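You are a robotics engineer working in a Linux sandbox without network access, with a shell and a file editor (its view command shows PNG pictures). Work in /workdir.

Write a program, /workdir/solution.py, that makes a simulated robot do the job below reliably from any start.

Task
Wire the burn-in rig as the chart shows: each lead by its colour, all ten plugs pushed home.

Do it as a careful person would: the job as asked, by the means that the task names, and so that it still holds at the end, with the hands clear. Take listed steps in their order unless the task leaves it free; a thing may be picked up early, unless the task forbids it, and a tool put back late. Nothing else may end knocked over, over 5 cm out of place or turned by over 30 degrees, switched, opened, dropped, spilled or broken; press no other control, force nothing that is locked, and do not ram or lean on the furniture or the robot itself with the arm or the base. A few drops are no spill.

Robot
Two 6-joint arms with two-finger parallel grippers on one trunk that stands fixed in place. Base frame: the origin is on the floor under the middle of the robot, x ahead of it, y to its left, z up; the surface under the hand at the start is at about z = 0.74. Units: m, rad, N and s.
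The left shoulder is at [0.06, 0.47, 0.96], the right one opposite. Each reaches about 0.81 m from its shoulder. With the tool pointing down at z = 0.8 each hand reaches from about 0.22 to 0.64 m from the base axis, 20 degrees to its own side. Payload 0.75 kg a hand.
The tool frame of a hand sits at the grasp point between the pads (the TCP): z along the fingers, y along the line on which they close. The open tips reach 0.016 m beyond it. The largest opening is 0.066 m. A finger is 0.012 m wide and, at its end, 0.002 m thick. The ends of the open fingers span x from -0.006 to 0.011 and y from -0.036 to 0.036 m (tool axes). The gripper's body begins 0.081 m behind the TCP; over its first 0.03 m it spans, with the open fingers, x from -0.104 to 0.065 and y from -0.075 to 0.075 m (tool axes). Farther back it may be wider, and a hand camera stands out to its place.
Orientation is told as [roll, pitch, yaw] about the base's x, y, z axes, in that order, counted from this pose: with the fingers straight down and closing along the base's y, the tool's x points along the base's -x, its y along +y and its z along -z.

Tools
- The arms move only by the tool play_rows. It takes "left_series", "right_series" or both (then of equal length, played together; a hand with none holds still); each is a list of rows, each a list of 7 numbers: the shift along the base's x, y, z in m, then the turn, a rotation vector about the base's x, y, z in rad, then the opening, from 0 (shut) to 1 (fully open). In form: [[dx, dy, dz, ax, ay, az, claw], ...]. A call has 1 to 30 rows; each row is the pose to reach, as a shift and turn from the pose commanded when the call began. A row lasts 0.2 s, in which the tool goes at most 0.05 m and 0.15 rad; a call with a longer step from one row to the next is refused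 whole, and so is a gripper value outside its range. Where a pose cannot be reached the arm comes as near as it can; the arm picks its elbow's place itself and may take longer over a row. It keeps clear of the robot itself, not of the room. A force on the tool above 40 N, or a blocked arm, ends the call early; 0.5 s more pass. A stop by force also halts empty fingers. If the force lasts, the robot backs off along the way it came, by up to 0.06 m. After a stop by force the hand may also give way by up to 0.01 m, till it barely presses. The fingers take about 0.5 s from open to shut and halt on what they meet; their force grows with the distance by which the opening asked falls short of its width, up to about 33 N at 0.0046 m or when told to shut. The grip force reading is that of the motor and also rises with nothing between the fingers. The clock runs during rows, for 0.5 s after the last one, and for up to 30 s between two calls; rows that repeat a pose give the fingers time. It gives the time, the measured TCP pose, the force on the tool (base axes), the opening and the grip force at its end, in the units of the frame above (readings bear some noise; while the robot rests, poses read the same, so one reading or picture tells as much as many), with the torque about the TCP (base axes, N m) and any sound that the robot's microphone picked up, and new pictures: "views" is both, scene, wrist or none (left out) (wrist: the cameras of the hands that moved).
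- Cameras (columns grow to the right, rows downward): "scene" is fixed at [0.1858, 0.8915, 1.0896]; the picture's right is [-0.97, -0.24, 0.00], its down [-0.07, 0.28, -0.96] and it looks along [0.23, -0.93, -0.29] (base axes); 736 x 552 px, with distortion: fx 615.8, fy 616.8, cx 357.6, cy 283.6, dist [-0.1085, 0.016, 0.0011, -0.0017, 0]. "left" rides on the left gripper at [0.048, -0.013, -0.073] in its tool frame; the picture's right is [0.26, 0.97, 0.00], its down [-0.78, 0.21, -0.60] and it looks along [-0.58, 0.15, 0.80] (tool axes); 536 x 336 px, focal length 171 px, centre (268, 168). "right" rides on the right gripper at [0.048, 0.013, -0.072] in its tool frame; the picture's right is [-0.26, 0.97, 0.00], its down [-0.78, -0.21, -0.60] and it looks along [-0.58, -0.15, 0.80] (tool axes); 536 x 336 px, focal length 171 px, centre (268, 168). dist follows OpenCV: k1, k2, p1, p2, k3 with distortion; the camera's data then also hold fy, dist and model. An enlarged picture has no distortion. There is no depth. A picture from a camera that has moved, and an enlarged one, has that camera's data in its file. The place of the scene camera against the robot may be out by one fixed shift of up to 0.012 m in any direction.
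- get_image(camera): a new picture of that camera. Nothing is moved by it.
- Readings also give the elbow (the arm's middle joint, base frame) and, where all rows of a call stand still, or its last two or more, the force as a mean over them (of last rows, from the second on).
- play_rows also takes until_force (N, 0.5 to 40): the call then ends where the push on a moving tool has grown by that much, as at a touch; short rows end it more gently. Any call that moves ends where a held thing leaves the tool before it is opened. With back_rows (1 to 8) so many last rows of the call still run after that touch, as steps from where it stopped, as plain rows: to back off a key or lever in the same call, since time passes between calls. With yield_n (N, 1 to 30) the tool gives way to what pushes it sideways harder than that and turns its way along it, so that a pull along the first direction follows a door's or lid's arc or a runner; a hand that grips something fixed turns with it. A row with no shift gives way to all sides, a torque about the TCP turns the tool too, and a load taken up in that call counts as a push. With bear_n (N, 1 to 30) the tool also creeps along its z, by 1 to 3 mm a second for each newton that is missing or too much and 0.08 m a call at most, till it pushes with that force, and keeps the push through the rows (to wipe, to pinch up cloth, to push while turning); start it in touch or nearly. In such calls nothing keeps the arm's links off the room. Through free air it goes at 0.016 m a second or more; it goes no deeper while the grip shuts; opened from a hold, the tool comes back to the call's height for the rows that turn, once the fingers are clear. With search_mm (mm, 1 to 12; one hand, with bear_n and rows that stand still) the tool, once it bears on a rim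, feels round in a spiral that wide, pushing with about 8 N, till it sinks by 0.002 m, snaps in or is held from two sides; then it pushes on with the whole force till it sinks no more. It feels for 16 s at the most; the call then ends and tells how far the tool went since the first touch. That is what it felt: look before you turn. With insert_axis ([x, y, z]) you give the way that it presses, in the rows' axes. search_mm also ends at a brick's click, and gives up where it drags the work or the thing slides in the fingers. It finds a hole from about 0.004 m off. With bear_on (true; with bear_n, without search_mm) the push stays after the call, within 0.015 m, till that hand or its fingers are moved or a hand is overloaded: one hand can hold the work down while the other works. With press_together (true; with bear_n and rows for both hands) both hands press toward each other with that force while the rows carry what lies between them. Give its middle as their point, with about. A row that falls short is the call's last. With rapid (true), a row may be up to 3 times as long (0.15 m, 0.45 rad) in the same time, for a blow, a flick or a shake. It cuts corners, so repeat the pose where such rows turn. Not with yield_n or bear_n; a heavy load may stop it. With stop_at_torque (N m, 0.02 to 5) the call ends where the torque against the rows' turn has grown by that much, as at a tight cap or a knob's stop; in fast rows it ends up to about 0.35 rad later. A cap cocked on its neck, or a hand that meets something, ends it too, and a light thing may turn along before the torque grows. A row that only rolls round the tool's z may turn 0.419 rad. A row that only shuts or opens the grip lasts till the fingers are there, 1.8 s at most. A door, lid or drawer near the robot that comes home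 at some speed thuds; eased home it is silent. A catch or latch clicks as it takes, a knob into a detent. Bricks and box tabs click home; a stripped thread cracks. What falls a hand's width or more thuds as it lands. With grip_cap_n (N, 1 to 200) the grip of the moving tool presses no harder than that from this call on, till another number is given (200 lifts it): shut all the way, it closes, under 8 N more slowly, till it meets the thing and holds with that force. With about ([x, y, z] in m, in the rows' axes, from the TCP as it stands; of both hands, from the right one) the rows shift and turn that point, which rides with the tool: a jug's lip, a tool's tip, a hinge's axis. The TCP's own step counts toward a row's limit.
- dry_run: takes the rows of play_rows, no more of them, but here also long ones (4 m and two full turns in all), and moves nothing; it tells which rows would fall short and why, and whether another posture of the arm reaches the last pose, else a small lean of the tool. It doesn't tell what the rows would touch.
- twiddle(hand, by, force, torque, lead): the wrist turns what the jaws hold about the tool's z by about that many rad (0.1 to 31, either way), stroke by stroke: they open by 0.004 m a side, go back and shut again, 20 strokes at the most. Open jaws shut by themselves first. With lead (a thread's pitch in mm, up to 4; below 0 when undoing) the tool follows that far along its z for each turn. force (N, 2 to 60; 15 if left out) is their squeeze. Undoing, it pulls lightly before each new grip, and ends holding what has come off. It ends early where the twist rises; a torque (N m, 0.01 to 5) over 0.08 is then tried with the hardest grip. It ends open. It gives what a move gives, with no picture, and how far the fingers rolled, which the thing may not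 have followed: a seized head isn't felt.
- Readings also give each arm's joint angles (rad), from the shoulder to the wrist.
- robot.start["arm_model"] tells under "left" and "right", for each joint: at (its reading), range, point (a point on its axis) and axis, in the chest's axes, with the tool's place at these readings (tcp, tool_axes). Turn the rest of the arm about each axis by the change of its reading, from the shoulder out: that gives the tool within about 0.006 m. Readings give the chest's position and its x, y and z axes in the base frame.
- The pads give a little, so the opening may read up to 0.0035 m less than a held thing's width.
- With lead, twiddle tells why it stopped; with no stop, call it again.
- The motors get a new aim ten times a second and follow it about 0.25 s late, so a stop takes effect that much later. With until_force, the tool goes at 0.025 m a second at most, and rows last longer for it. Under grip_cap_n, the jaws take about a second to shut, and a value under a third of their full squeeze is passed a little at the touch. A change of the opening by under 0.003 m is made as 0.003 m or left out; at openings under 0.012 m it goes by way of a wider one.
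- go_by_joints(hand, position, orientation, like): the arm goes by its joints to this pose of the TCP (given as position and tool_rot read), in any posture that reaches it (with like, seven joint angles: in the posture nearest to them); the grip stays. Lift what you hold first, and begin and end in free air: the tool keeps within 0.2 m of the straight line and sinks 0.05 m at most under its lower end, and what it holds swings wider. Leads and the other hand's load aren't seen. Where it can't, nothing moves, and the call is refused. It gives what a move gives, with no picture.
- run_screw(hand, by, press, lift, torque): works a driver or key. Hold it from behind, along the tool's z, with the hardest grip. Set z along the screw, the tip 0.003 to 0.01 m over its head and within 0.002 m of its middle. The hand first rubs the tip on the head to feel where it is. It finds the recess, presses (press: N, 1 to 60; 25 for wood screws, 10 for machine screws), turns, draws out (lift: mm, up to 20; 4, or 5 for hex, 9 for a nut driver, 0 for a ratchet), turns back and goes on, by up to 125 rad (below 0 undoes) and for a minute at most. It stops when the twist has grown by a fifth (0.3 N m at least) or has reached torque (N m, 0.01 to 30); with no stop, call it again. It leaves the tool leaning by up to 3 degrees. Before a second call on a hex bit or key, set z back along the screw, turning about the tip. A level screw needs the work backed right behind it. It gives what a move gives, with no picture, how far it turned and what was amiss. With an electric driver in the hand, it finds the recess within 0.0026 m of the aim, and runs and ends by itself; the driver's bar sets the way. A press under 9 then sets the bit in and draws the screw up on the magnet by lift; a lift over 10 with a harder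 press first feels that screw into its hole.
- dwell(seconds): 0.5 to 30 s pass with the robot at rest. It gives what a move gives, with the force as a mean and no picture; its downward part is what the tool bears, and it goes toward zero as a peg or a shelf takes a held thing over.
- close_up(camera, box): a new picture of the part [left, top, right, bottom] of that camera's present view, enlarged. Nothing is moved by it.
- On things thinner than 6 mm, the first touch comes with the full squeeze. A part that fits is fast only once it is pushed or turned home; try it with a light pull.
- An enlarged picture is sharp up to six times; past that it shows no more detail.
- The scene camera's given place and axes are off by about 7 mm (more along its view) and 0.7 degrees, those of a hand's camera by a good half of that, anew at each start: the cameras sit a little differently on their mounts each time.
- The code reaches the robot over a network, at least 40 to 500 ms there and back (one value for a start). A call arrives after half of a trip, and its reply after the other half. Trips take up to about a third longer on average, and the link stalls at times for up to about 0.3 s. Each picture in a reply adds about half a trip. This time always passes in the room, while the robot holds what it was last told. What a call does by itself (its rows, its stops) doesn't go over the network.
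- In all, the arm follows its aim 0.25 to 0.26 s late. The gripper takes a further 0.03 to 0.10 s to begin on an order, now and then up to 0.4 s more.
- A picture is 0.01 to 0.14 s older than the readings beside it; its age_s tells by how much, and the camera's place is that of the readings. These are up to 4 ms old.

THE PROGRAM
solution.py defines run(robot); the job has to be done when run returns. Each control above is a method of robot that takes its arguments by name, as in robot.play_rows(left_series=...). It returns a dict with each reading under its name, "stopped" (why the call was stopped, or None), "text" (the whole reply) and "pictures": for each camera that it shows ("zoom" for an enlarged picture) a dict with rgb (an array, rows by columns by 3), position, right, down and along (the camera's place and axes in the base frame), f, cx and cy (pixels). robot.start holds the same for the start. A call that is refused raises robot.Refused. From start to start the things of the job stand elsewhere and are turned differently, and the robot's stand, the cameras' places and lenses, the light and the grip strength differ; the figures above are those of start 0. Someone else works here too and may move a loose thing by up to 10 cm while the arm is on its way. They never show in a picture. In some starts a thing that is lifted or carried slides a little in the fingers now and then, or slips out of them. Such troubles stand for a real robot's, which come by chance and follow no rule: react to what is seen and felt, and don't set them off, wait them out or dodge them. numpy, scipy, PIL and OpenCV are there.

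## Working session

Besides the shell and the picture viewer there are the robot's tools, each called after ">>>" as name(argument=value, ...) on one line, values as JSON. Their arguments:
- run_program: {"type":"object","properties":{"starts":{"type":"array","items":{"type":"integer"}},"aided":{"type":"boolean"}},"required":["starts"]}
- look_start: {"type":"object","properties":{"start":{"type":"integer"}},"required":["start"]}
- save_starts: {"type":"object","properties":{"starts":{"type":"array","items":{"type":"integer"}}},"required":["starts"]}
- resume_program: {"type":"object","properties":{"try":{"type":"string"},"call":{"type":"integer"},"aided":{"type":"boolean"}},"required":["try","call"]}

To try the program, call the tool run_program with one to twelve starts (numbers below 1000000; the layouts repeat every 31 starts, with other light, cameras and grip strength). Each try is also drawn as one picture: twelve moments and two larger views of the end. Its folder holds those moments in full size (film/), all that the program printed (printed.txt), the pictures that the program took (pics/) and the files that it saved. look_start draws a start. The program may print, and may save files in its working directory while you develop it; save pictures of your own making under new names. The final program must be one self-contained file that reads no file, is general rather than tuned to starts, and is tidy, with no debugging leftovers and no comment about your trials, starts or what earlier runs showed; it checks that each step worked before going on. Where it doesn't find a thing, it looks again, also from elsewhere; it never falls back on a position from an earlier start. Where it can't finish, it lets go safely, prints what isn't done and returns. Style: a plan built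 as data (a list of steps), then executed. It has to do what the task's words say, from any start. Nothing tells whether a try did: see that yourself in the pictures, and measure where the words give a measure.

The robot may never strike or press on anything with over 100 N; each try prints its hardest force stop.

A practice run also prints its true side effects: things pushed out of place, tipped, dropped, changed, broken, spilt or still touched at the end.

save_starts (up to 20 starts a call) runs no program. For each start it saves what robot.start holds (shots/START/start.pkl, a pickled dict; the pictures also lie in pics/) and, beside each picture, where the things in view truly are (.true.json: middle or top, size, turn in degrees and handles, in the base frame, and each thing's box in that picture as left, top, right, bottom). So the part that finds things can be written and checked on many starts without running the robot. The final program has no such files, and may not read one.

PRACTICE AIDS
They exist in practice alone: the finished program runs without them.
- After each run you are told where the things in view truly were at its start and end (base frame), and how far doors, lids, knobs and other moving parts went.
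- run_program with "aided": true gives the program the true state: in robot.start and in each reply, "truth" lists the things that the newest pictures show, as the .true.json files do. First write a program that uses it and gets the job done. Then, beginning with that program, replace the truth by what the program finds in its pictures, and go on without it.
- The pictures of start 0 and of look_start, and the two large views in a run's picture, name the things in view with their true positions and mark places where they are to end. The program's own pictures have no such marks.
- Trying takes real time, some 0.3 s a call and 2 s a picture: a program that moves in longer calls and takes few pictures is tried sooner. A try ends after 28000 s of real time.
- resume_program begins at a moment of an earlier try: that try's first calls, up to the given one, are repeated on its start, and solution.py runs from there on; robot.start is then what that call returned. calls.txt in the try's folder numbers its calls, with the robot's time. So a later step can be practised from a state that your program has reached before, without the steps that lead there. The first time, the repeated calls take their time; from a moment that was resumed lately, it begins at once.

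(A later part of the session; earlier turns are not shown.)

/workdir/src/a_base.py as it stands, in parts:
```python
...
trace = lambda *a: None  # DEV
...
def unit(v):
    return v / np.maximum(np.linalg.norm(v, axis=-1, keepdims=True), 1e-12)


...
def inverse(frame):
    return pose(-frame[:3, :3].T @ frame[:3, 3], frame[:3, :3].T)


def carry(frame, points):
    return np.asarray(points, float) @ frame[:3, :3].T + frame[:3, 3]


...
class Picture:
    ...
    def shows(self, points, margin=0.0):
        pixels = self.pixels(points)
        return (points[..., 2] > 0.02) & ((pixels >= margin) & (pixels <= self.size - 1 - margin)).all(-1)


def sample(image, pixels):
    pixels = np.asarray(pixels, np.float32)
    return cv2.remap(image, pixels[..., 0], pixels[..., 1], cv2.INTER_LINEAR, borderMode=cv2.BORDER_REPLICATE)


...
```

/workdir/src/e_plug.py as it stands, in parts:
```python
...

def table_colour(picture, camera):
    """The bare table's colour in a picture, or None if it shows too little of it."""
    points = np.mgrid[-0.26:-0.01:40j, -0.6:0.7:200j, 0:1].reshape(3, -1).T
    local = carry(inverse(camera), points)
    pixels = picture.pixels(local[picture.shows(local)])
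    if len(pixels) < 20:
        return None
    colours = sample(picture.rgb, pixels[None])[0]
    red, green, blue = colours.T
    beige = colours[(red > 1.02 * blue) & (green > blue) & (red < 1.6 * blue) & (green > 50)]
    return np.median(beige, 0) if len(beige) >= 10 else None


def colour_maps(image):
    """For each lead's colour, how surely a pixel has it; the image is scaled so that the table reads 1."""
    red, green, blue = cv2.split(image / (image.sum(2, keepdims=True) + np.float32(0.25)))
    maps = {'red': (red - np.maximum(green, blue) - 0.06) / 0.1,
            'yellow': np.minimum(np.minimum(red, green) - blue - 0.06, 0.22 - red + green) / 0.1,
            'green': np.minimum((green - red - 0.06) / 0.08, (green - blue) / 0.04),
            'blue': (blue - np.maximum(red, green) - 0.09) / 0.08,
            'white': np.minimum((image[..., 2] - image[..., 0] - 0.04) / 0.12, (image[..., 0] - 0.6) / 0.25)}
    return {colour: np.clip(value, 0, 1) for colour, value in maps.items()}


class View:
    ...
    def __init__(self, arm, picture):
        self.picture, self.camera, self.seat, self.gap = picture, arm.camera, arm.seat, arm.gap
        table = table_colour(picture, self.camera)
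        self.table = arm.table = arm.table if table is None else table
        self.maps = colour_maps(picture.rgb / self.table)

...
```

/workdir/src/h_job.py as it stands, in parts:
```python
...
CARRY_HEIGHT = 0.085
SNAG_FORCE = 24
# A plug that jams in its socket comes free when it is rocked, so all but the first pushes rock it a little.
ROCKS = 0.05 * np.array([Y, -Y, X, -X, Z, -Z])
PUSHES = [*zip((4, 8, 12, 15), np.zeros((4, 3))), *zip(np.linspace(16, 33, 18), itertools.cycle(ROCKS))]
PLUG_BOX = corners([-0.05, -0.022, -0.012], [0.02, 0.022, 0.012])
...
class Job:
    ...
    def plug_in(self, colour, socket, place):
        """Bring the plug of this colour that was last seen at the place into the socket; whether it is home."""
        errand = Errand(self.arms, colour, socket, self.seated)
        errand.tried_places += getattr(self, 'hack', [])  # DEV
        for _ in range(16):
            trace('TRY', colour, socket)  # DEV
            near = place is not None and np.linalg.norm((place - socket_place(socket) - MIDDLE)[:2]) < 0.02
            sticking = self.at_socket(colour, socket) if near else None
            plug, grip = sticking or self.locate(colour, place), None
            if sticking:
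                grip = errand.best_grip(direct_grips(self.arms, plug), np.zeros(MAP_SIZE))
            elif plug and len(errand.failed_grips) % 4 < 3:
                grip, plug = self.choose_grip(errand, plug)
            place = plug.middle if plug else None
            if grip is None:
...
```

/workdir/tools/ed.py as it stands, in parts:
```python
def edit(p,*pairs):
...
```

```bash
cd /workdir && cat src/f_find.py && sed -n 25,75p src/c_arm.py && cat tools/tabcmp.py && sed -n 275,288p src/h_job.py
```

```text
from e_plug import *
# ---------------------------------------------------------------- finding plugs and cords

# The part of the table that is searched, in the rig's frame: x and y of its far left corner, rows and columns.
MAP_CORNER, MAP_SIZE = np.array([0.16, 0.72, 0]), (560, 1360)


def cells(points):
    """Columns and rows of the table's map, which has one cell to the millimetre."""
    return (MAP_CORNER - np.asarray(points))[..., [1, 0]] / MM


def stencil(shape):
    """Points, in mm from the body's middle, where a plug has its colour (body, cord) and where it has not."""
    half = shape.half_width / MM

    def grid(xs, ys):
        return np.array([(x, y) for x in xs for y in ys], float)

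    along = np.linspace(-11, 11, 6)
    return (grid(along, np.linspace(2.5 - half, half - 2.5, 4)), grid(np.linspace(-17, -29, 5), [0]),
            np.r_[grid(along, [-half - 4, half + 4]), grid([-24, -28], [-7, 7])],
            grid([19, 21], [-5, 0, 5]) if shape is FLAT else np.r_[grid([19, 22], [-5.5, 5.5]), grid([28, 31], [0])])


def plug_spots(strength, seen, shapes):
    """Where a colour's map looks like one of the shapes from above: score, column and row of the body, and heading."""
    headings = np.radians(np.arange(0, 360, 6))
    ahead = -np.c_[np.sin(headings), np.cos(headings)]
    axes = np.stack([ahead, ahead[:, ::-1] * [1, -1]], 1)
    shifts = np.mgrid[-10:11:2, -2:3:2].reshape(2, -1).T
    spots = []
    for shape in shapes:
        smooth = cv2.GaussianBlur(strength, (0, 0), 0.6 * shape.half_width / MM)
        peaks = np.argwhere((smooth > 0.55) & (smooth >= cv2.dilate(smooth, np.ones((9, 9)))))[:, ::-1]
        for peak in peaks[np.argsort(-smooth[peaks[:, 1], peaks[:, 0]])][:40]:
            middles = peak + shifts @ axes
            body, cord, flanks, front = (
                sample(strength, (middles[:, :, None] + (points @ axes)[:, None]).reshape(-1, len(points), 2)).mean(1)
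                for points in stencil(shape))
            score = 0.5 * body + 0.2 * cord + 0.3 * np.minimum(body, cord) - 0.8 * flanks - 0.4 * front
            best = np.argmax(score)
            middle, way = middles.reshape(-1, 2)[best], best // len(shifts)
            if score[best] > 0.55 and sample(np.uint8(seen), [middle + np.outer([-30, 30], ahead[way])]).all():
                spots.append((score[best], middle, headings[way]))
    kept = []
    for spot in sorted(spots, key=lambda spot: -spot[0]):
        if all(np.linalg.norm(spot[1] - other[1]) > 20 for other in kept):
            kept.append(spot)
    return kept[:4]


def over_rig(points, margin=0.0):
    return (points[..., 0] > -margin) & (abs(points[..., 1] - np.mean(RIG_ENDS)) < np.ptp(RIG_ENDS) / 2 + margin)


def map_points(height):
    rows, columns = np.indices(MAP_SIZE, np.float32) * np.float32(MM)
    return np.stack([MAP_CORNER[0] - rows, MAP_CORNER[1] - columns, np.full(MAP_SIZE, height)], -1)


UNDER_RIG = over_rig(map_points(0), -1 * MM)
ON_COLOUR_BAR = (abs(map_points(0) - [0.058, 0, 0]) < [0.014, 0.1, 1]).all(2)
DOCK_TOPS = UNDER_RIG & (abs(abs(map_points(0)[..., 1]) - 0.23) < 0.11)


def attitude(heading, pitch=0.0, roll=0.0):
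    """A plug's axes; with a pitch above 0 its nose is down."""
    return turn(heading * Z) @ turn(pitch * Y) @ turn(roll * X)


def plug_frame(middle, axes):
    return pose(middle - axes @ MIDDLE, axes)


class Plug:
    """A plug as seen from the eye, above the floor that it lies on.  Slight tilts are taken for none."""

    def __init__(self, colour, frame, share=1.0, floor=0.0, eye=None):
        self.colour, self.shape, self.share = colour, shape_of(colour), share
        self.floor, self.eye, self.middle = floor, eye, carry(frame, MIDDLE)
        self.heading, pitch, roll = Rotation.from_matrix(frame[:3, :3]).as_euler('ZYX')
        roll = wrapped(2 * roll) / 2 if self.shape is FLAT else 0.0
        self.pitch, self.roll = (angle if abs(angle) > 0.1 else 0.0 for angle in (pitch, roll))
        self.frame = plug_frame(self.middle, attitude(self.heading, self.pitch, self.roll))


def fit_lying_plug(view, rough, slack):
    """The plug near a rough one: lying flat if that suits the picture, else tilted by its cord or on its side.

    The slack, in mm, is how far off its place and its height may be.
    """
    shape, fits = rough.shape, []
    rolls = (0.0, 0.55, -0.55, math.pi / 2) if shape is FLAT else (0.0,)
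    for index, (pitch, roll) in enumerate([(0.0, 0.0), *itertools.product((0.1, 0.42, 0.75), rolls)]):
        axes, ray = attitude(rough.heading, pitch, roll), rough.middle - rough.eye
        height = rough.floor - ((np.r_[shape.body, shape.nose] - MIDDLE) @ axes[2]).min()
        guess = plug_frame(rough.middle + ray * (height - rough.middle[2]) / ray[2], axes)
        tilt = 0.15 if index else 0.025 * slack[1]
        doubt = np.diag(np.square([0, 0, 0, tilt if shape is FLAT else 0.001, tilt, 0.12]))
        doubt[:3, :3] = axes.T @ np.diag(np.square(np.array(slack)[[0, 0, 1]] * MM)) @ axes
        frame, share = view.fit_plug(rough.colour, guess, doubt)
        fits.append(Plug(rough.colour, frame, share - 0.05 * (index > 0), rough.floor, view.camera[:3, 3]))
        if fits[-1].share > 0.88:
            break
    return max(fits, key=lambda plug: plug.share)


def cord_bend(plug, strength):
    """By what angle the cord in a colour's map turns off behind the plug's sleeve."""
    angles, way = np.linspace(-2.2, 2.2, 89), plug.heading + math.pi
    arc = carry(plug.frame, -0.045 * X) + 0.04 * np.c_[np.cos(way + angles), np.sin(way + angles), 0 * angles]
    return angles[np.argmax(sample(strength, cells(arc)[None])[0] - 0.1 * abs(angles))]


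def cord_stretches(colour, strength):
    """Straight stretches of cord in a colour's map, as stand-ins for plugs whose middles they are."""
    rows, columns = np.nonzero(strength)
    points = MAP_CORNER + np.c_[-rows, -columns, np.full(len(rows), 2)] * MM
    stretches = []
    for point in points[::15]:
        near = points[np.linalg.norm(points - point, axis=1) < 12 * MM]
        if len(near) > 40 and all(np.linalg.norm(point - other.middle) > 0.02 for other in stretches):
            spreads, ways = np.linalg.eigh(np.cov(near[:, :2].T))
            if spreads[1] > 10 * spreads[0]:
                stretches.append(Plug(colour, plug_frame(near.mean(0), attitude(heading_of(ways[:, 1])))))
    return stretches


def table_maps(view, floor=0.0):
    """Each colour's map of the table, or of the boxes' tops if that is the floor, and which cells the view covers."""
    image, seen = flattened(view.picture, view.camera, MAP_CORNER + (floor + PLUG_HEIGHT) * Z, -MM * Y, -MM * X,
                            MAP_SIZE[::-1])
    maps = colour_maps(image / view.table)
    for colour in maps:
        maps[colour] *= ~UNDER_RIG if not floor else DOCK_TOPS if colour == 'white' else UNDER_RIG & ~ON_COLOUR_BAR
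    return maps, seen


def find_plugs(view, colours, floor=0.0, slack=(3, 0.5)):
    """The plugs of these colours that lie on the table, or on the boxes if their tops are the floor."""
    maps, seen = table_maps(view, floor)
    plugs = []
    for colour in colours:
        for score, (column, row), heading in plug_spots(maps[colour], seen, {shape_of(colour), ROUND}):
            middle = MAP_CORNER + [-row * MM, -column * MM, floor + PLUG_HEIGHT]
            rough = Plug(colour, plug_frame(middle, attitude(heading)), score, floor, view.camera[:3, 3])
            plug = fit_lying_plug(view, rough, slack)
            trace('spot', colour, score, plug.share, plug.frame[:3, 3] / MM, math.degrees(heading), plug.pitch, plug.roll)  # DEV
            if plug.share + score > (1.56 if colour == 'white' else 1.4):
                plugs.append(plug)
    return plugs
    """One arm.  Its poses are the true ones in the rig's frame, unless they are called read or commanded."""

    def __init__(self, robot, side):
        self.robot, self.side, self.sign = robot, side, 1 if side == 'left' else -1
        model, chest = robot.start['arm_model'][side], pose(robot.start['chest position'])
        self.axes = unit(np.array(model['axis'], float)[JOINTS])
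        self.points = carry(chest, np.array(model['point'])[JOINTS])
        self.zero = np.array(model['at'])[JOINTS]
        self.limits = np.array(model['range'])[JOINTS]
        self.flange = chest @ pose(model['tcp'], Rotation.from_matrix(np.transpose(model['tool_axes'])).as_matrix())
        self.span = np.linalg.norm(self.points[[2, 4]] - self.points[[1, 2]], axis=1).sum()
        self.errors = np.zeros(len(ARM_SPREAD))
        self.base = np.eye(4)
        self.take(robot.start)
        self.command, self.opening = self.read, FULL_GAP
        self.lens = Picture(robot.start['pictures'][side])
        self.stated_seat = inverse(self.read) @ self.lens.stated
        self.table = np.full(3, 150.0)

    def take(self, reply):
        axes = Rotation.from_euler('xyz', reply[self.side + '_tool_rot']).as_matrix() @ tool_axes(0)
        self.read = pose(reply[self.side + '_position'], axes)
        self.joints = np.array(reply[self.side + '_joint angles'])[JOINTS]
        self.gap = reply[self.side + '_finger_gap']
        self.force = np.array(reply.get(self.side + '_mean force', reply[self.side + '_wrist_force']))
        self.heard_snap = 'snap' in str(reply.get('heard'))
        self.reply = reply

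    def chain(self, joints):
        """The joints' axes, points on them, and the tool, in the base frame."""
        frame, axes, points = np.eye(4), [], []
        for axis, point, angle in zip(self.axes, self.points, joints - self.zero):
            axes.append(frame[:3, :3] @ axis)
            points.append(carry(frame, point))
            spin = turn(axis * angle)
            frame = frame @ pose(point - spin @ point, spin)
        return np.array(axes), np.array(points), frame @ self.flange

    def true_tool(self, joints, read):
        correction = self.chain(joints + self.errors[:6])[2] @ inverse(self.chain(joints)[2])
        return self.base @ shifted(correction @ read, self.errors[6:9])

    @property
    def tool(self):
        return self.true_tool(self.joints, self.read)

    @property
    def seat(self):
        return nudged(self.stated_seat, self.errors[9:])

    @property
from rd import *
from e_plug import *
def samples(p,camera):
    points=np.mgrid[-0.26:-0.01:40j,-0.6:0.7:200j,0:1].reshape(3,-1).T
    local=carry(inverse(camera),points); px=p.pixels(local[p.shows(local)])
    return sample(p.rgb,px[None])[0] if len(px)>=20 else np.zeros((0,3))
for run in sys.argv[1:]:
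    L=load(run,False); first={}; rows=[]; none=[0,0]
    for i,(n,kw,o) in enumerate(L):
        if n!='close_up' or 'state' not in o or i<16 or 25<i<39 or 48<i<54: continue
        v=dict(o['pictures']['zoom']); v['rgb']=cv2.imdecode(v['rgb'],1); p=Picture(v); c=samples(p,o['state']['camera'])
        r,g,b=c.T; bg=c[(r>1.02*b)&(g>b)&(r<1.6*b)&(g>50)]; old=np.median(bg,0) if len(bg)>=10 else None
        if kw['camera'] not in first: first[kw['camera']]=np.median(c,0)
        u=first[kw['camera']]
        k=c[(np.linalg.norm(unit(c)-unit(u),axis=1)<0.06)&(c.sum(1)>0.4*u.sum())]; new=np.median(k,0) if len(k)>=10 else None
        none[0]+=old is None; none[1]+=new is None
        if new is not None:
            old=new if old is None else old
            rows.append((i,len(k)/len(c),new.mean()/old.mean(),new[0]/new[2]/(old[0]/old[2]),new.mean()/u.mean(),new[0]/new[2]/(u[0]/u[2])))
    R=np.array(rows); q=lambda k:np.percentile(R[:,k],[0,5,50,95,100])
    print(run,first['left'],first['right'],len(R),none,'share',q(1)[:3],'\n   bright/old',q(2),'rb/old',q(3),'bright/first',q(4),'rb/first',q(5))
                votes[place][socket] += 1
            named = {place: socket for place, count in votes.items()
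                     for socket, times in count.most_common(1) if times > 1}
            unnamed = [socket for socket in SOCKETS if socket not in named.values()]
            trace('chart', len(named), sum(map(len, votes.values())))  # DEV
            if len(unnamed) == len(votes) - len(named) <= 1:
                self.chart = {colour: [named.get((colour, end)) or unnamed[0] for end in (0, 1)] for colour in TINTS}
                return True
        return False

    # ------------------------------------------------------------ handling plugs

    def holds(self, arm, grip):
        """Whether the gap between the fingers suits the grip; the pads can close on a cord till there is none."""
```

```bash
cd /workdir && cat src/g_plan.py
```

```text
from fb_chart import *
# ---------------------------------------------------------------- choosing grips and places

TOE, HEEL = FINGER_OUTLINE[1:3] * [MM, 0, MM]
STAND_FRONT, STAND_TOP, SHOULDER_RADIUS = 0.175, 0.843, 0.108
SEATED = np.array([-2.0, 0, 1.0]) * MM
# How far the finger tips reach past a plug's axis: for a firm hold, and to stay above cords that lie beside it.
DEEP, SHALLOW = 8.5 * MM, 1.5 * MM
STEEPEST = 0.75
# How much wider than a plug the fingers open, and what each choice costs.
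MARGINS = ((12 * MM, 0), (7 * MM, 1.5))


def seated_frame(socket):
    return pose(socket_place(socket) + SEATED)


def corners(low, high, counts=(2, 2, 2)):
    return np.stack(np.meshgrid(*map(np.linspace, low, high, counts)), -1).reshape(-1, 3)


GRIPPER_BODY = corners([-0.104, -0.075, -0.14], [0.065, 0.075, -0.081], (5, 5, 3))
CAMERA_BODY = corners([-0.015] * 3, [0.015] * 3)


def hand_points(arm, gap):
    """Points on the fingers, and on the gripper's body and the camera, in the tool's frame."""
    heights = np.array([0, 8, 16, 26, 36, 46, 58, 72]) * MM
    front, rear, _, outer = finger_bounds(heights)
    fingers = [np.c_[x, side * (gap / 2 + np.minimum(outer, 27.5 * MM)), 16.5 * MM - heights]
               for x in (front, (front + rear) / 2, rear) for side in (1, 0, -1)]
    return np.concatenate(fingers), np.r_[GRIPPER_BODY, arm.seat[:3, 3] + CAMERA_BODY]


def from_stand(arm, points):
    """How far points in the base frame keep from the robot's stand and from the shoulders on it."""
    x, y, z = points.T
    from_shoulder = np.hypot(x - arm.points[1, 0], abs(y) - abs(arm.points[1, 1]))
    return min(np.maximum(x - STAND_FRONT, z - STAND_TOP).min(),
               np.maximum(from_shoulder - SHOULDER_RADIUS, abs(z - 0.9) - 0.1).min())


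def clearance(arm, tool, gap, sockets):
    """How far the hand is from the table, the boxes, the plugs in these sockets, and the robot's own stand."""
    fingers, body = hand_points(arm, gap)
    points = carry(tool, np.r_[fingers, body])
    boxes = [([0, RIG_ENDS[0], -1], [0.2, RIG_ENDS[1], RIG_TOP + 2 * MM])]
    boxes += [(socket_place(name) - [0.045, 0.01, 0.006], socket_place(name) + [0, 0.01, 0.007]) for name in sockets]
    return min(*(np.maximum(low - points, points - high).max(1).min() for low, high in boxes),
               from_stand(arm, carry(inverse(arm.base), points)), 10 * (points[len(fingers):, 2].min() - 7 * MM))


def allowed(arm, tool, gap):
    """Whether the robot, which keeps clear of itself by its own readings, lets the hand go to a pose in reach."""
    read = arm.chain(arm.joints_for(tool))[2]
    return from_stand(arm, carry(read, np.concatenate(hand_points(arm, gap)))) > 4.5 * MM


def at_ease(arm, tool, bend=0.22):
    """Whether the arm reaches the pose with its wrist bent by at least so much, and with room in its other joints."""
    joints = arm.joints_for(tool, slack=bend / 2)
    return joints is not None and joints[4] > bend and abs(joints[3]) < 1.6


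def turns_short(arm, start, end):
    """Whether the joints' ranges let the hand turn the short way round between two poses that it reaches."""
    change = arm.joints_for(end, exact=False) - arm.joints_for(start, exact=False)
    return abs(arm.axes[0, 2] * change[0] + arm.sign * change[5]) < math.pi + 0.2


def upward(tool):
    """The steepest way up between the fingers."""
    return unit(Z - tool[:3, 1] * tool[2, 1])


def tips_above(tool, gap, floor):
    """The pose, drawn up as far as keeps the finger tips from lying much beyond the floor."""
    tips = carry(tool, [tip + side * (gap / 2 + 2 * MM) * Y for tip in (TOE, HEEL) for side in (1, -1)])
    lowest = floor + 3 * MM if floor else -3 * MM
    return shifted(tool, upward(tool) * max(0, lowest - tips[:, 2].min()) / upward(tool)[2])


class Grip:
    """A way to take a plug so far behind its front: the hand leaning along it, perhaps reversed, rolled about it."""

    def __init__(self, arm, plug, cost, width, margin, back, lean, flip=0.0, roll=0.0, reach=DEEP, past=0.0,
                 direct=False):
        self.arm, self.width, self.opening = arm, width, width + margin
        self.roll, self.reach, self.past, self.direct = roll, reach, past, direct
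        self.kind, self.posture = (arm.side, back, flip, reach, direct), (arm.side, flip)
        self.info = (arm.side, 'direct' if direct else 'relay', back / MM, lean, flip, roll, margin / MM, reach / MM)  # DEV
        axes = tool_axes(flip, lean)
        toe, heel = axes @ TOE, axes @ HEEL
        deepest = plug.frame @ pose(axes=turn(roll * X)) @ pose(
            [-back, 0, -reach - min(toe[2], heel[2])] - (toe + heel) / 2 * [1, 1, 0], axes)
        self.tool = tips_above(deepest, self.opening, plug.floor)
        self.frame = inverse(plug.frame) @ self.tool
        self.depth = reach - np.linalg.norm(self.tool[:3, 3] - deepest[:3, 3])
        self.cost = cost + 900 * max(0, min(reach, 5 * MM) - self.depth)

    def laying(self, frame):
        """The tool's pose for laying the plug down at this frame, rolled so far past flat if the hand can be."""
        for steepest in np.linspace(STEEPEST, 0, 4):
            unrolled = pose(axes=turn((np.clip(self.roll + self.past, -steepest, steepest) - self.roll) * X))
            tool = tips_above(frame @ unrolled @ self.frame, self.opening, 0)
            if carry(tool, GRIPPER_BODY)[:, 2].min() > 10 * MM:
                break
        return tool


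def direct_grips(arms, plug):
    """The grips that can put the plug in straight away."""
    if abs(plug.roll) >= 0.9:
        return
    for arm, (margin, tight), back, lean in itertools.product(
            arms, MARGINS, (14 * MM, 11 * MM, 19 * MM), (0.45, 0.55, 0.35, 0.62, 0.27, 0.2)):
        yield Grip(arm, plug, tight + 8 * abs(lean - 0.44) + 300 * abs(back - 14 * MM),
                   2 * plug.shape.half_width, margin, back, lean, direct=True)


def moving_grips(arms, plug, moved):
    """The grips, on the body's sides or faces or on the sleeve, that can only move the plug to a better place.

    A plug that is tilted though it has been moved is kept so by its cord.  It is to be rolled past flat, which
    takes a grip on the sleeve.
    """
    shape, edge_on, past = plug.shape, -math.copysign(math.pi / 2, plug.roll), -plug.roll * moved
    holds = [(2 * half, back, base + slant, reach, 10 * abs(slant) + 100 * abs(back - 14 * MM) + 2 * (reach < DEEP)
              + (22 if moved else 11) * max(0, abs(base + past) - STEEPEST))
             for half, base in ((shape.half_width, 0), (shape.half_height, edge_on))
             for reach in (DEEP, SHALLOW) for back in (14 * MM, 7 * MM, 21 * MM)
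             for slant in (0, 0.11, -0.11, 0.2, -0.2)]
    holds += [(6 * MM, back, tilt - plug.roll, DEEP, 100 * back + 22 * max(0, abs(tilt - plug.roll + past) - STEEPEST))
              for back in (39 * MM, 50 * MM) for tilt in (0, 0.2, -0.2, 0.32, -0.32, 0.43, -0.43, 0.55, -0.55)]
    for arm, (margin, tight), flip, lean, (width, back, roll, reach, cost) in itertools.product(
            arms, MARGINS, (0, math.pi), (0.0, 0.2, 0.4), holds):
        tilt = abs(plug.roll + roll)
        if tilt < STEEPEST:
            yield Grip(arm, plug, 8 + cost + tight + flip / 4 + lean + 3 * tilt + 30 * max(0, tilt - 0.39),
                       width, margin, back, lean + plug.pitch * math.cos(flip) / 2, flip, roll, reach, past)


def cord_grips(arms, stretches, end, anchor):
    """The grips on stretches of a cord, the cheaper the nearer they are to its end."""
    for stretch, arm, flip, lean, roll in itertools.product(
            stretches, arms, (0, math.pi), (0, 0.35), (0, 0.2, -0.2, 0.35, -0.35, 0.48, -0.48)):
        distance = np.linalg.norm(stretch.middle - end)
        if distance > 0.04 and np.linalg.norm(stretch.middle - anchor) > 0.09:
            cost = 30 * distance + lean + 30 * roll ** 2
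            grip = Grip(arm, stretch, cost, 3 * MM, 13 * MM, -MIDDLE[0], lean, flip, roll)
            grip.kind = tuple(np.round(stretch.middle / 0.04))
            yield grip


def crowding(clutter, grip):
    """How much of other leads lies where the fingers come down and close, from 0 to 1."""
    half = grip.opening / 2 + 3 * MM
    points = np.mgrid[-3 * MM:12 * MM:MM, -half:half:MM, TOE[2]:1].reshape(3, -1).T
    weights = np.where((abs(points[:, 1]) < grip.width / 2) | (grip.reach == DEEP), 1, 0.2)
    return min(1.0, sample(clutter, cells(carry(grip.tool, points))[None])[0] @ weights / 30)


def can_insert(arm, frame, gap, socket, taken, room=2.5 * MM, bend=0.22):
    """Whether a hand whose pose in the plug's frame is this one can push it into the socket."""
    tool = seated_frame(socket) @ frame
    return (clearance(arm, tool, gap, taken) > room
            and at_ease(arm, shifted(tool, 5 * MM * X), bend) and at_ease(arm, shifted(tool, -45 * MM * X), bend))


class Errand:
    """One plug's way to its socket: chooses grips and places, and remembers those that have been tried."""

    def __init__(self, arms, colour, socket, taken):
        self.arms, self.colour, self.socket, self.taken = arms, colour, socket, taken
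        self.failed_grips, self.failed_arms, self.tried_places = [], [], []

    def penalty(self, grip):
        return 4 * self.failed_grips.count(grip.kind) + 2.5 * grip.direct * self.failed_arms[-2:].count(grip.arm)

    def inserts(self, grip):
        return can_insert(grip.arm, grip.frame, grip.width + 8 * MM, self.socket, self.taken)

    def leads_home(self, grip, tool):
        return turns_short(grip.arm, tool, seated_frame(self.socket) @ grip.frame)

    def best_grip(self, choices, clutter, posture=None):
        """The cheapest of the grips that can be made, with a preference for this posture; or None."""
        rated = []
        for grip in choices:
            room = clearance(grip.arm, grip.tool, grip.opening, self.taken)
            if room > -1 * MM and grip.depth > -1.5 * MM:
                rated.append((grip.cost + self.penalty(grip) + 18 * crowding(clutter, grip)
                              + 1500 * max(0, 5 * MM - room) - 2 * (grip.posture == posture), grip))
        for _, grip in sorted(rated, key=lambda pair: pair[0]):
            if (at_ease(grip.arm, grip.tool, 0.2) and allowed(grip.arm, grip.tool, grip.opening)
                    and (not grip.direct or self.inserts(grip) and self.leads_home(grip, grip.tool))):
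                trace('grip', grip.info, _, grip.depth / MM)  # DEV
                return grip
        return None

    def best_place(self, plug, grip, clutter, bend, anchor, tether):
        """A clear place where this grip can lay the plug and from which it can go into the socket, or None.

        It lies no farther than the tether from the anchor, the lead's other end.  Places are preferred that don't fold
        the cord, and that still do when it draws the plug back and round toward its root, the part of it that stays
        where it is.  A tilt that has outlasted a move comes from a kink.  A mild one is put up with; one that keeps the
        plug on its side is bent back, by turning the plug against it.
        """
        root, tilt = plug.middle - 0.2 * attitude(plug.heading + bend)[:, 0], abs(plug.roll)
        kinked = bool(self.tried_places) and 0.3 < tilt < 1.15
        counter = math.copysign(1.3, bend) * (bool(self.tried_places) and tilt >= 1.15)
        roll = kinked * np.clip(plug.roll, -STEEPEST, STEEPEST)
        height = PLUG_HEIGHT + 6 * MM * abs(roll)
        laid = Plug(self.colour, plug_frame(height * Z, attitude(0, 0, roll)))
        direct = [choice for choice in direct_grips(self.arms, laid) if self.inserts(choice)]
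        direct = [choice for choice in direct if choice.cost < min(other.cost for other in direct) + 1.5 + kinked]

        @functools.cache
        def next_cost(x, y, heading):
            frame = plug_frame([x, y, height], attitude(heading, 0, roll))
            for choice in sorted(direct, key=self.penalty):
                tool = frame @ choice.frame
                if (clearance(choice.arm, tool, choice.opening, self.taken) > 8 * MM
                        and at_ease(choice.arm, tool) and self.leads_home(choice, tool)):
                    return self.penalty(choice)
            return 24 if kinked else 12

        def strain(middle, heading):
            return wrapped(heading - heading_of(middle - root) + kinked * bend - counter)

        def rough_cost(middle, heading):
            move, fold = np.linalg.norm(middle - plug.middle), abs(strain(middle, heading))
            surroundings = (60 * float(sample(crowd, cells(middle)[None, None])[0, 0])
                            + 100 * max(0, TABLE_EDGE + 0.08 - middle[0])
                            + sum(4 * (np.linalg.norm(middle - place) < 0.06) for place in self.tried_places)
                            + sum(4 * (middle[0] > -0.13 and abs(middle[1] - y) < 0.03) for y in taken_ys))
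            cord = (100 * max(0, np.linalg.norm(middle - anchor) - tether)
                    + 15 * max(0, 0.19 + 0.06 * tilt - np.linalg.norm(middle - root))
                    + 25 * max(0, (plug.middle - middle) @ unit(plug.middle - root) - 0.06)
                    + (0.8 + 2 * tilt) * fold + 8 * max(0, fold - 1.1))
            way = (10 * move + 30 * (move < 0.035) + 4 * abs(middle[1] - socket_place(self.socket)[1])
                   + 0.6 * abs(wrapped(heading - counter)))
            return surroundings + cord + way

        taken_ys = [socket_place(name)[1] for name in self.taken]
        crowd, best = cv2.blur(clutter, (31, 31)) + cv2.blur(clutter, (61, 61)), (math.inf, None)
        places = itertools.product(np.mgrid[-0.24:-0.055:0.015, -0.45:0.55:0.015, PLUG_HEIGHT:1].reshape(3, -1).T,
                                   np.radians(np.arange(-150, 181, 30) if counter else np.arange(-135, 181, 45)))
        rated = sorted(((rough_cost(*place), *place) for place in places), key=lambda entry: entry[0])
        for cost, middle, heading in rated[:2000]:
            frame = plug_frame(middle, attitude(heading))
            tool = grip.laying(frame)
            if cost >= best[0]:
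                break
            if (clearance(grip.arm, tool, grip.opening, self.taken) > 10 * MM and at_ease(grip.arm, tool, 0.2)
                    and turns_short(grip.arm, grip.tool, tool)):
                sprung = middle + unit(plug.middle - middle) * min(0.04, np.linalg.norm(plug.middle - middle) / 2)
                swung = heading - np.clip(strain(middle, heading), -0.9, 0.9)
                outcomes = (0.5, middle, heading), (0.3, middle, swung), (0.2, sprung, swung)
                cost += sum(chance * next_cost(*np.round(place[:2] / 0.015) * 0.015, round((way - counter) / 0.2) * 0.2)
                            for chance, place, way in outcomes)
                best = min(best, (cost, frame), key=lambda entry: entry[0])
        trace('place', best[0], best[1] is not None and (carry(best[1], MIDDLE) / MM, math.degrees(heading_of(best[1][:3, 0]))))  # DEV
        return best[1]


def tugging_place(grip, end, anchor, taken):
    """Where to draw a gripped cord so that its end follows toward the middle of the table, and where that gets to."""
    held, best = inverse(grip.frame), (math.inf, None, end)
    start = carry(grip.tool @ held, MIDDLE)
    for length, way in itertools.product(np.linspace(0.06, 0.24, 7), np.radians(np.arange(0, 360, 15))):
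        shift = length * attitude(way)[:, 0]
        place, tool = start + shift, shifted(grip.tool, shift)
        drawn = max(0, np.linalg.norm(place - end) - np.linalg.norm(start - end) - 0.02)
        stretched = max(0, np.linalg.norm(place - anchor) - np.linalg.norm(start - anchor))
        reached = end + drawn * unit(place - end)
        cost = (6 * max(0, abs(reached[0] + 0.12) - 0.05) - min(drawn, 0.07) + 3 * stretched
                + 0.3 * (length + abs(place[0] + 0.11)))
        if cost < best[0] and clearance(grip.arm, tool, grip.opening, taken) > 10 * MM and at_ease(grip.arm, tool, 0.2):
            best = cost, tool @ held, reached
    return best[1:]


def wiring_order(chart, plugs):
    """The (colour, socket, plug) to work through, so that no plug gets buried, dragged or pushed off the table."""
    jobs = []
    for colour, sockets in chart.items():
        sockets = sorted(sockets, key=SOCKETS.get)
        ends = sorted((plug for plug in plugs if plug.colour == colour), key=lambda plug: plug.middle[1])
        if len(ends) < len(sockets):
            nearest = min(sockets, key=lambda name: sum(abs(socket_place(name)[1] - end.middle[1]) for end in ends))
            ends = [ends[0] if ends and name == nearest else None for name in sockets]
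        jobs += [(colour, socket, plug) for socket, plug in zip(sockets, ends)]

    def cost(job):
        colour, socket, plug = job
        if plug is None:
            return 1000
        mouth, others = socket_place(socket), [other for _, _, other in jobs if other not in (plug, None)]
        buried = sum(other.middle[0] > -0.11 and abs(other.middle[1] - mouth[1]) < 0.055 for other in others)
        drag = sum(max(0, np.linalg.norm(mouth - other.middle) - np.linalg.norm(plug.middle - other.middle))
                   for other in others if other.colour == colour)
        at_risk = carry(plug.frame, 0.08 * X)[0] < TABLE_EDGE
        return 10 * buried + 100 * drag - 20 * plug.middle[0] - 100 * at_risk

    order = []
    while jobs:
        order.append(jobs.pop(int(np.argmin([cost(job) for job in jobs]))))
    return order
```

```bash
cd /workdir && grep -n "def unit" -A4 src/a_base.py && python tools/stat.py 051 | tail -16; cat > tools/e.py <<'EOF'
from ed import edit
edit('e_plug.py',
(('def table_colour(picture, camera):', 'def colour_maps(image):'),
'''def table_colour(picture, camera, usual):
    """The bare table's colour in a picture.  Once its usual colour is known, only what has that hue counts."""
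    points = np.mgrid[-0.26:-0.01:40j, -0.6:0.7:200j, 0:1].reshape(3, -1).T
    local = carry(inverse(camera), points)
    pixels = picture.pixels(local[picture.shows(local)])
    colours = sample(picture.rgb, pixels[None])[0] if len(pixels) >= 20 else picture.rgb[::8, ::8].reshape(-1, 3)
    if usual is None:
        return np.median(colours, 0)
    bare = colours[(np.linalg.norm(unit(colours) - unit(usual), axis=1) < 0.06) & (colours.sum(1) > 0.4 * usual.sum())]
    return np.median(bare, 0) if min(len(bare), len(pixels) / 2) >= 10 else usual


'''))
EOF
cat tools/ed.py
```

```text
25:def unit(v):
26-    return v / np.maximum(np.linalg.norm(v, axis=-1, keepdims=True), 1e-12)
27-
28-
29-def turn(vector):
134 1019s  b>S2:r(5.5)d+ y>S1:r(19.5)d+ y>DB:d+ b>DD:d+ w>SDC:d+ w>PDC:d+ r>S3:d+ r>DA:d+ g>S4:r(19.5)d+ g>DC:r(19.5)d+
135 941s  y>DB:r(6.2)d+ w>SDC:d+ b>DD:d+ b>S2:d+ y>S1:rd+ r>DA:d+ r>S3:rd+ w>PDC:d+ g>DC:d+ g>S4:d+
136 1170s  b>S2:r(5.0)d+ r>S3:r(0.0)xr(0.0)xr(5.3)Sr(6.3)d+ y>DB:r(5.0)d+ b>DD:d+ y>S1:rd+ r>DA:d+ w>SDC:d+ w>PDC:d+ g>S4:rd+ g>DC:rd+
137 1509s  w>SDC:rd+ b>S2:r(5.0)d+ y>DB:d+ b>DD:d+ w>PDC:d+ y>S1:d!r(3.4)r(11.8)x?T(2.5)r(0.0)xrrr(5.9)rd+ r>DA:d+ r>S3:d+ g>S4:r(20.2)d+ g>DC:r(19.9)d+
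138 980s  y>DB:r(2.7)d+ b>S2:rd+ y>S1:rrd+ b>DD:d+ w>SDC:d+ w>PDC:d+ r>S3:d+ g>DC:d+ g>S4:r(6.2)d+ r>DA:d+
139 944s  b>S2:r(6.3)d+ y>DB:d+ y>S1:rd+ w>SDC:d+ b>DD:d+ w>PDC:d+ r>DA:d+ r>S3:d+ g>DC:rd+ g>S4:rd+
140 1016s  b>S2:r(5.3)d+ y>DB:r(5.2)d+ y>S1:d+ b>DD:d+ w>SDC:d+ w>PDC:d+ r>DA:d+ r>S3:r(5.4)d+ g>DC:r(19.5)d+ g>S4:r(2.3)d+
142 930s  y>S1:rd+ b>S2:d+ y>DB:d+ b>DD:d+ w>SDC:rd+ w>PDC:d+ r>S3:d+ r>DA:d+ g>S4:d+ g>DC:rd+
144 985s  b>DD:d+ g>S4:rd+ y>S1:d+ b>S2:d+ y>DB:r(5.6)d+ g>DC:d+ w>SDC:d+ w>PDC:d+ r>S3:r(5.6)d+ r>DA:r(5.9)d+
147 1229s  w>PDC:rd+ b>S2:r(5.5)d+ y>DB:r(20.3)d+ w>SDC:rd+ y>S1:rd+ b>DD:d+ g>S4:rd+ g>DC:d+ r>S3:rrd+ r>DA:r(6.0)d+
208 1612s  b>S2:r(2.7)d+ y>DB:r^xr^xr^xGT(0.0)r^xr^xr^xGT(0.0)r^xr^xr^xGT(3.1)rd+ g>S4:rrd+ y>S1:r(19.4)rd+ w>SDC:d+ r>DA:d+ b>DD:d+ w>PDC:d+ g>DC:rd+ r>S3:d+
239 1642s  b>S2:r(0.0)xr(0.0)xr(0.0)xGT(0.0)r(0.0)xr(0.0)xr(2.5)d+ y>DB:r(2.2)d+ g>S4:r(19.5)rrd+ y>S1:rd+ w>SDC:d+ r>DA:d+ b>DD:rd+ w>PDC:d+ g>DC:rd+ r>S3:d+
def edit(p,*pairs):
    p='/workdir/src/'+p; t=open(p).read()
    for a,b in pairs:
        if isinstance(a,tuple):
            i=t.index(a[0]); j=t.index(a[1],i) if a[1] else len(t); t=t[:i]+b+t[j:]
        else:
            assert t.count(a)==1,(a,t.count(a)); t=t.replace(a,b)
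    open(p,'w').write(t)
```

```bash
cd /workdir/tools && cat > e.py <<'EOF'
from ed import edit
edit('e_plug.py',
(('def table_colour(picture, camera):', 'def colour_maps(image):'),
'''def table_colour(picture, camera, usual):
    """The bare table's colour in a picture.  Once its usual colour is known, only what has that hue counts."""
    local = carry(inverse(camera), np.mgrid[-0.26:-0.01:40j, -0.6:0.7:200j, 0:1].reshape(3, -1).T)
    pixels = picture.pixels(local[picture.shows(local)])
    if len(pixels) < 20:
        return usual
    colours = sample(picture.rgb, pixels[None])[0]
    if usual is not None:
        alike = np.linalg.norm(unit(colours) - unit(usual), axis=1) < 0.06
        colours = colours[alike & (colours.sum(1) > 0.4 * usual.sum())]
    return np.median(colours, 0) if len(colours) >= 10 else usual


'''),
('''        table = table_colour(picture, self.camera)
        self.table = arm.table = arm.table if table is None else table
''','''        self.table = table_colour(picture, self.camera, arm.table)
        arm.table = self.table if arm.table is None else arm.table
'''))
edit('c_arm.py',('self.table = np.full(3, 150.0)','self.table = None'))
edit('f_find.py',('for point in points[::15]:','for point in points[::max(15, len(points) // 300)]:'))
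edit('h_job.py',('''SNAG_FORCE = 24
''','''SNAG_FORCE = 24
# How often a plug is tried in one round, and after how many seconds no more tries are begun.
TRIES, PATIENCE = 16, 4200
'''),
('''        for _ in range(16):
            trace('TRY', colour, socket)  # DEV
''','''        for _ in range(TRIES):
            if max(arm.reply['time'] for arm in self.arms) > PATIENCE:
                break
            trace('TRY', colour, socket)  # DEV
'''))
EOF
python e.py && cd .. && sed -i 's/^CAP = .*/CAP = 3000/' tools/rec.py && sh dev.sh && grep -n "table" src/*.py | grep -v '"""' | grep -v '#'
```

```text
src/c_arm.py:42:        self.table = None
src/e_plug.py:67:def table_colour(picture, camera, usual):
src/e_plug.py:96:        self.table = table_colour(picture, self.camera, arm.table)
src/e_plug.py:97:        arm.table = self.table if arm.table is None else arm.table
src/e_plug.py:98:        self.maps = colour_maps(picture.rgb / self.table)
src/e_plug.py:119:        image = cv2.GaussianBlur(picture.rgb @ np.float32(np.array(TINTS[colour]) * 150 / self.table), (0, 0), 0.8)
src/f_find.py:130:def table_maps(view, floor=0.0):
src/f_find.py:134:    maps = colour_maps(image / view.table)
src/f_find.py:142:    maps, seen = table_maps(view, floor)
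src/h_job.py:149:        maps, seen = table_maps(view)
src/h_job.py:325:        A rolled hand bears on the table a little, so that its lower finger stays down as it closes.
src/z_run.py:13:                  Step(f'look over the {arm.side} half of the table', job.survey, (arm,), True)]
```

>>> run_program(starts=[1027,96,105,8,2008,149])

```text
start 1027: the program ran to its end; ended at 1054 s after 678 calls; force stops 0; side effects: none; picture: runs/055_start1027/film.png
truly, at the start (base frame, m): red lead middle [0.382, 0.028, 0.743]; red plug middle [0.413, 0.298, 0.746], turned -7.0 degrees; red plug middle [0.351, -0.242, 0.746], turned 173.0 degrees; yellow lead middle [0.465, 0.103, 0.743]; yellow plug middle [0.488, 0.334, 0.746], turned -2.0 degrees; yellow plug middle [0.429, -0.125, 0.746], turned 171.0 degrees; green lead middle [0.291, 0.01, 0.743]; green plug middle [0.301, 0.281, 0.746], turned -2.0 degrees; green plug middle [0.281, -0.262, 0.746], turned 178.0 degrees; blue lead middle [0.42, -0.116, 0.743]; blue plug middle [0.413, 0.155, 0.746], turned 2.0 degrees; blue plug middle [0.428, -0.388, 0.746], turned -178.0 degrees; white lead middle [0.436, -0.158, 0.744]; white plug middle [0.256, 0.065, 0.746], turned 84.0 degrees; white plug middle [0.452, -0.498, 0.746], turned 179.0 degrees
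truly, at the end (base frame, m): red lead middle [0.379, 0.064, 0.751]; red plug middle [0.493, 0.234, 0.77], turned -87.0 degrees; red plug middle [0.493, -0.05, 0.77], turned -90.0 degrees; yellow lead middle [0.377, 0.064, 0.754]; yellow plug middle [0.493, 0.125, 0.77], turned -91.0 degrees; yellow plug middle [0.493, 0.033, 0.77], turned -88.0 degrees; green lead middle [0.354, -0.147, 0.753]; green plug middle [0.493, -0.091, 0.77], turned -92.0 degrees; green plug middle [0.493, -0.225, 0.77], turned -90.0 degrees; blue lead middle [0.376, -0.164, 0.752]; blue plug middle [0.493, -0.008, 0.77], turned -90.0 degrees; blue plug middle [0.493, -0.335, 0.77], turned -90.0 degrees; white lead middle [0.395, 0.09, 0.75]; white plug middle [0.493, 0.335, 0.77], turned -90.0 degrees; white plug middle [0.493, -0.134, 0.769], turned 91.0 degrees
10 of 10 plugs are home.

start 96: the program ran to its end; ended at 1151 s after 684 calls; force stops 0; side effects: none; picture: runs/055_start96/film.png
truly, at the start (base frame, m): red lead middle [0.373, 0.126, 0.744]; red plug middle [0.327, 0.388, 0.746], turned -4.0 degrees; red plug middle [0.434, -0.137, 0.746], turned -167.0 degrees; yellow lead middle [0.416, -0.05, 0.743]; yellow plug middle [0.423, 0.182, 0.746], turned -2.0 degrees; yellow plug middle [0.41, -0.281, 0.746], turned 178.0 degrees; green lead middle [0.214, -0.078, 0.743]; green plug middle [0.214, 0.194, 0.746], turned 0.0 degrees; green plug middle [0.213, -0.349, 0.746], turned 180.0 degrees; blue lead middle [0.323, -0.114, 0.743]; blue plug middle [0.322, 0.155, 0.746], turned 11.0 degrees; blue plug middle [0.29, -0.383, 0.746], turned 172.0 degrees; white lead middle [0.355, 0.012, 0.742]; white plug middle [0.38, 0.367, 0.746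], turned 5.0 degrees; white plug middle [0.328, -0.344, 0.746], turned 176.0 degrees; wiring chart middle [0.78, -0.157, 0.873], turned -76.0 degrees
truly, at the end (base frame, m): red lead middle [0.32, 0.08, 0.751]; red plug middle [0.443, 0.234, 0.77], turned -87.0 degrees; red plug middle [0.443, -0.05, 0.77], turned -90.0 degrees; yellow lead middle [0.348, 0.018, 0.756]; yellow plug middle [0.443, 0.125, 0.77], turned -89.0 degrees; yellow plug middle [0.443, 0.033, 0.769], turned -88.0 degrees; green lead middle [0.304, -0.167, 0.752]; green plug middle [0.443, -0.092, 0.77], turned -90.0 degrees; green plug middle [0.443, -0.225, 0.77], turned -89.0 degrees; blue lead middle [0.358, -0.126, 0.753]; blue plug middle [0.443, -0.008, 0.77], turned -91.0 degrees; blue plug middle [0.443, -0.335, 0.77], turned -91.0 degrees; white lead middle [0.337, 0.059, 0.748]; white plug middle [0.443, 0.335, 0.769], turned -89.0 degrees; white plug middle [0.443, -0.134, 0.769], turned -88.0 degrees
10 of 10 plugs are home.

start 105: the program ran to its end; ended at 1271 s after 708 calls; force stops 0; side effects: none; picture: runs/055_start105/film.png
truly, at the start (base frame, m): red lead middle [0.406, 0.106, 0.743]; red plug middle [0.373, 0.376, 0.746], turned 6.0 degrees; red plug middle [0.444, -0.163, 0.746], turned -172.0 degrees; yellow lead middle [0.417, 0.001, 0.744]; yellow plug middle [0.429, 0.232, 0.746], turned 5.0 degrees; yellow plug middle [0.395, -0.229, 0.746], turned 176.0 degrees; green lead middle [0.245, -0.076, 0.743]; green plug middle [0.25, 0.196, 0.746], turned -1.0 degrees; green plug middle [0.24, -0.347, 0.746], turned 179.0 degrees; blue lead middle [0.431, -0.183, 0.743]; blue plug middle [0.447, 0.088, 0.746], turned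 -3.0 degrees; blue plug middle [0.418, -0.454, 0.746], turned 177.0 degrees; white lead middle [0.317, 0.062, 0.742]; white plug middle [0.294, 0.418, 0.746], turned 4.0 degrees; white plug middle [0.34, -0.294, 0.746], turned -176.0 degrees
truly, at the end (base frame, m): red lead middle [0.329, 0.072, 0.751]; red plug middle [0.443, 0.235, 0.77], turned -90.0 degrees; red plug middle [0.443, -0.049, 0.77], turned -93.0 degrees; yellow lead middle [0.356, 0.045, 0.757]; yellow plug middle [0.443, 0.125, 0.77], turned -91.0 degrees; yellow plug middle [0.443, 0.033, 0.77], turned -89.0 degrees; green lead middle [0.304, -0.152, 0.752]; green plug middle [0.443, -0.092, 0.77], turned -91.0 degrees; green plug middle [0.443, -0.225, 0.77], turned -89.0 degrees; blue lead middle [0.359, -0.153, 0.759]; blue plug middle [0.443, -0.007, 0.77], turned -91.0 degrees; blue plug middle [0.443, -0.334, 0.77], turned -92.0 degrees; white lead middle [0.303, 0.092, 0.748]; white plug middle [0.444, 0.335, 0.77], turned -90.0 degrees; white plug middle [0.443, -0.134, 0.77], turned -90.0 degrees
10 of 10 plugs are home.

start 8: the program ran to its end; ended at 1152 s after 724 calls; force stops 0; side effects: none; picture: runs/055_start8/film.png
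truly, at the start (base frame, m): red lead middle [0.266, 0.032, 0.743]; red plug middle [0.285, 0.301, 0.746], turned -5.0 degrees; red plug middle [0.242, -0.238, 0.746], turned 175.0 degrees; yellow lead middle [0.434, 0.116, 0.743]; yellow plug middle [0.436, 0.348, 0.746], turned 0.0 degrees; yellow plug middle [0.445, -0.115, 0.746], turned -175.0 degrees; green lead middle [0.247, -0.051, 0.743]; green plug middle [0.264, 0.219, 0.748], turned 5.0 degrees; green plug middle [0.219, -0.321, 0.746], turned 175.0 degrees; blue lead middle [0.405, 0.053, 0.743]; blue plug middle [0.383, 0.323, 0.746], turned 2.0 degrees; blue plug middle [0.428, -0.217, 0.746], turned -176.0 degrees; white lead middle [0.403, 0.101, 0.744]; white plug middle [0.417, 0.454, 0.746], turned -3.0 degrees; white plug middle [0.377, -0.252, 0.746], turned 177.0 degrees
truly, at the end (base frame, m): red lead middle [0.318, 0.141, 0.752]; red plug middle [0.442, 0.286, 0.77], turned -94.0 degrees; red plug middle [0.442, 0.0, 0.77], turned -89.0 degrees; yellow lead middle [0.351, 0.067, 0.753]; yellow plug middle [0.443, 0.174, 0.77], turned -89.0 degrees; yellow plug middle [0.443, 0.084, 0.77], turned -90.0 degrees; green lead middle [0.308, -0.086, 0.753]; green plug middle [0.443, -0.041, 0.77], turned -92.0 degrees; green plug middle [0.443, -0.175, 0.77], turned -90.0 degrees; blue lead middle [0.369, -0.075, 0.753]; blue plug middle [0.443, 0.042, 0.771], turned -90.0 degrees; blue plug middle [0.443, -0.285, 0.77], turned -91.0 degrees; white lead middle [0.305, 0.143, 0.748]; white plug middle [0.443, 0.385, 0.77], turned -90.0 degrees; white plug middle [0.444, -0.084, 0.77], turned -90.0 degrees
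10 of 10 plugs are home.

start 2008: the program ran to its end; ended at 1308 s after 668 calls; force stops 0; side effects: none; picture: runs/055_start2008/film.png
truly, at the start (base frame, m): red lead middle [0.282, 0.09, 0.743]; red plug middle [0.317, 0.359, 0.746], turned -7.0 degrees; red plug middle [0.268, -0.179, 0.746], turned -175.0 degrees; yellow lead middle [0.428, 0.049, 0.743]; yellow plug middle [0.434, 0.28, 0.746], turned -1.0 degrees; yellow plug middle [0.426, -0.183, 0.748], turned -180.0 degrees; green lead middle [0.222, 0.012, 0.743]; green plug middle [0.204, 0.283, 0.746], turned 4.0 degrees; green plug middle [0.244, -0.259, 0.746], turned -172.0 degrees; blue lead middle [0.391, -0.176, 0.743]; blue plug middle [0.358, 0.093, 0.746], turned 8.0 degrees; blue plug middle [0.43, -0.445, 0.746], turned -168.0 degrees; white lead middle [0.401, -0.076, 0.743]; white plug middle [0.348, 0.276, 0.746], turned 10.0 degrees; white plug middle [0.443, -0.43, 0.746], turned -164.0 degrees
truly, at the end (base frame, m): red lead middle [0.319, 0.095, 0.752]; red plug middle [0.443, 0.235, 0.77], turned -90.0 degrees; red plug middle [0.443, -0.05, 0.77], turned -90.0 degrees; yellow lead middle [0.327, 0.075, 0.756]; yellow plug middle [0.443, 0.125, 0.77], turned -90.0 degrees; yellow plug middle [0.443, 0.034, 0.77], turned -89.0 degrees; green lead middle [0.304, -0.152, 0.752]; green plug middle [0.443, -0.092, 0.77], turned -91.0 degrees; green plug middle [0.442, -0.225, 0.77], turned -90.0 degrees; blue lead middle [0.343, -0.142, 0.752]; blue plug middle [0.443, -0.008, 0.77], turned -91.0 degrees; blue plug middle [0.443, -0.335, 0.77], turned -91.0 degrees; white lead middle [0.369, 0.038, 0.75]; white plug middle [0.444, 0.335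, 0.77], turned 91.0 degrees; white plug middle [0.444, -0.134, 0.77], turned -89.0 degrees
10 of 10 plugs are home.

start 149: the program ran to its end; ended at 1033 s after 669 calls; force stops 0; side effects: none; picture: runs/055_start149/film.png
truly, at the start (base frame, m): red lead middle [0.277, 0.011, 0.743]; red plug middle [0.242, 0.279, 0.746], turned 9.0 degrees; red plug middle [0.273, -0.259, 0.746], turned 172.0 degrees; yellow lead middle [0.434, 0.156, 0.743]; yellow plug middle [0.433, 0.387, 0.746], turned 0.0 degrees; yellow plug middle [0.434, -0.076, 0.746], turned -180.0 degrees; green lead middle [0.279, -0.108, 0.743]; green plug middle [0.236, 0.159, 0.746], turned 10.0 degrees; green plug middle [0.308, -0.378, 0.749], turned -177.0 degrees; blue lead middle [0.367, -0.082, 0.743]; blue plug middle [0.355, 0.186, 0.746], turned 0.0 degrees; blue plug middle [0.386, -0.35, 0.746], turned -179.0 degrees; white lead middle [0.367, -0.099, 0.743]; white plug middle [0.444, 0.249, 0.746], turned -10.0 degrees; white plug middle [0.304, -0.448, 0.746], turned 168.0 degrees
truly, at the end (base frame, m): red lead middle [0.319, 0.137, 0.752]; red plug middle [0.443, 0.285, 0.77], turned -90.0 degrees; red plug middle [0.443, 0.0, 0.77], turned -89.0 degrees; yellow lead middle [0.365, 0.169, 0.754]; yellow plug middle [0.442, 0.176, 0.77], turned -95.0 degrees; yellow plug middle [0.443, 0.083, 0.769], turned -88.0 degrees; green lead middle [0.31, -0.082, 0.753]; green plug middle [0.443, -0.043, 0.77], turned -88.0 degrees; green plug middle [0.443, -0.174, 0.77], turned -94.0 degrees; blue lead middle [0.327, -0.115, 0.751]; blue plug middle [0.443, 0.042, 0.77], turned -90.0 degrees; blue plug middle [0.443, -0.285, 0.77], turned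 -90.0 degrees; white lead middle [0.391, 0.079, 0.761]; white plug middle [0.444, 0.385, 0.77], turned 91.0 degrees; white plug middle [0.444, -0.084, 0.77], turned -90.0 degrees
10 of 10 plugs are home.
```

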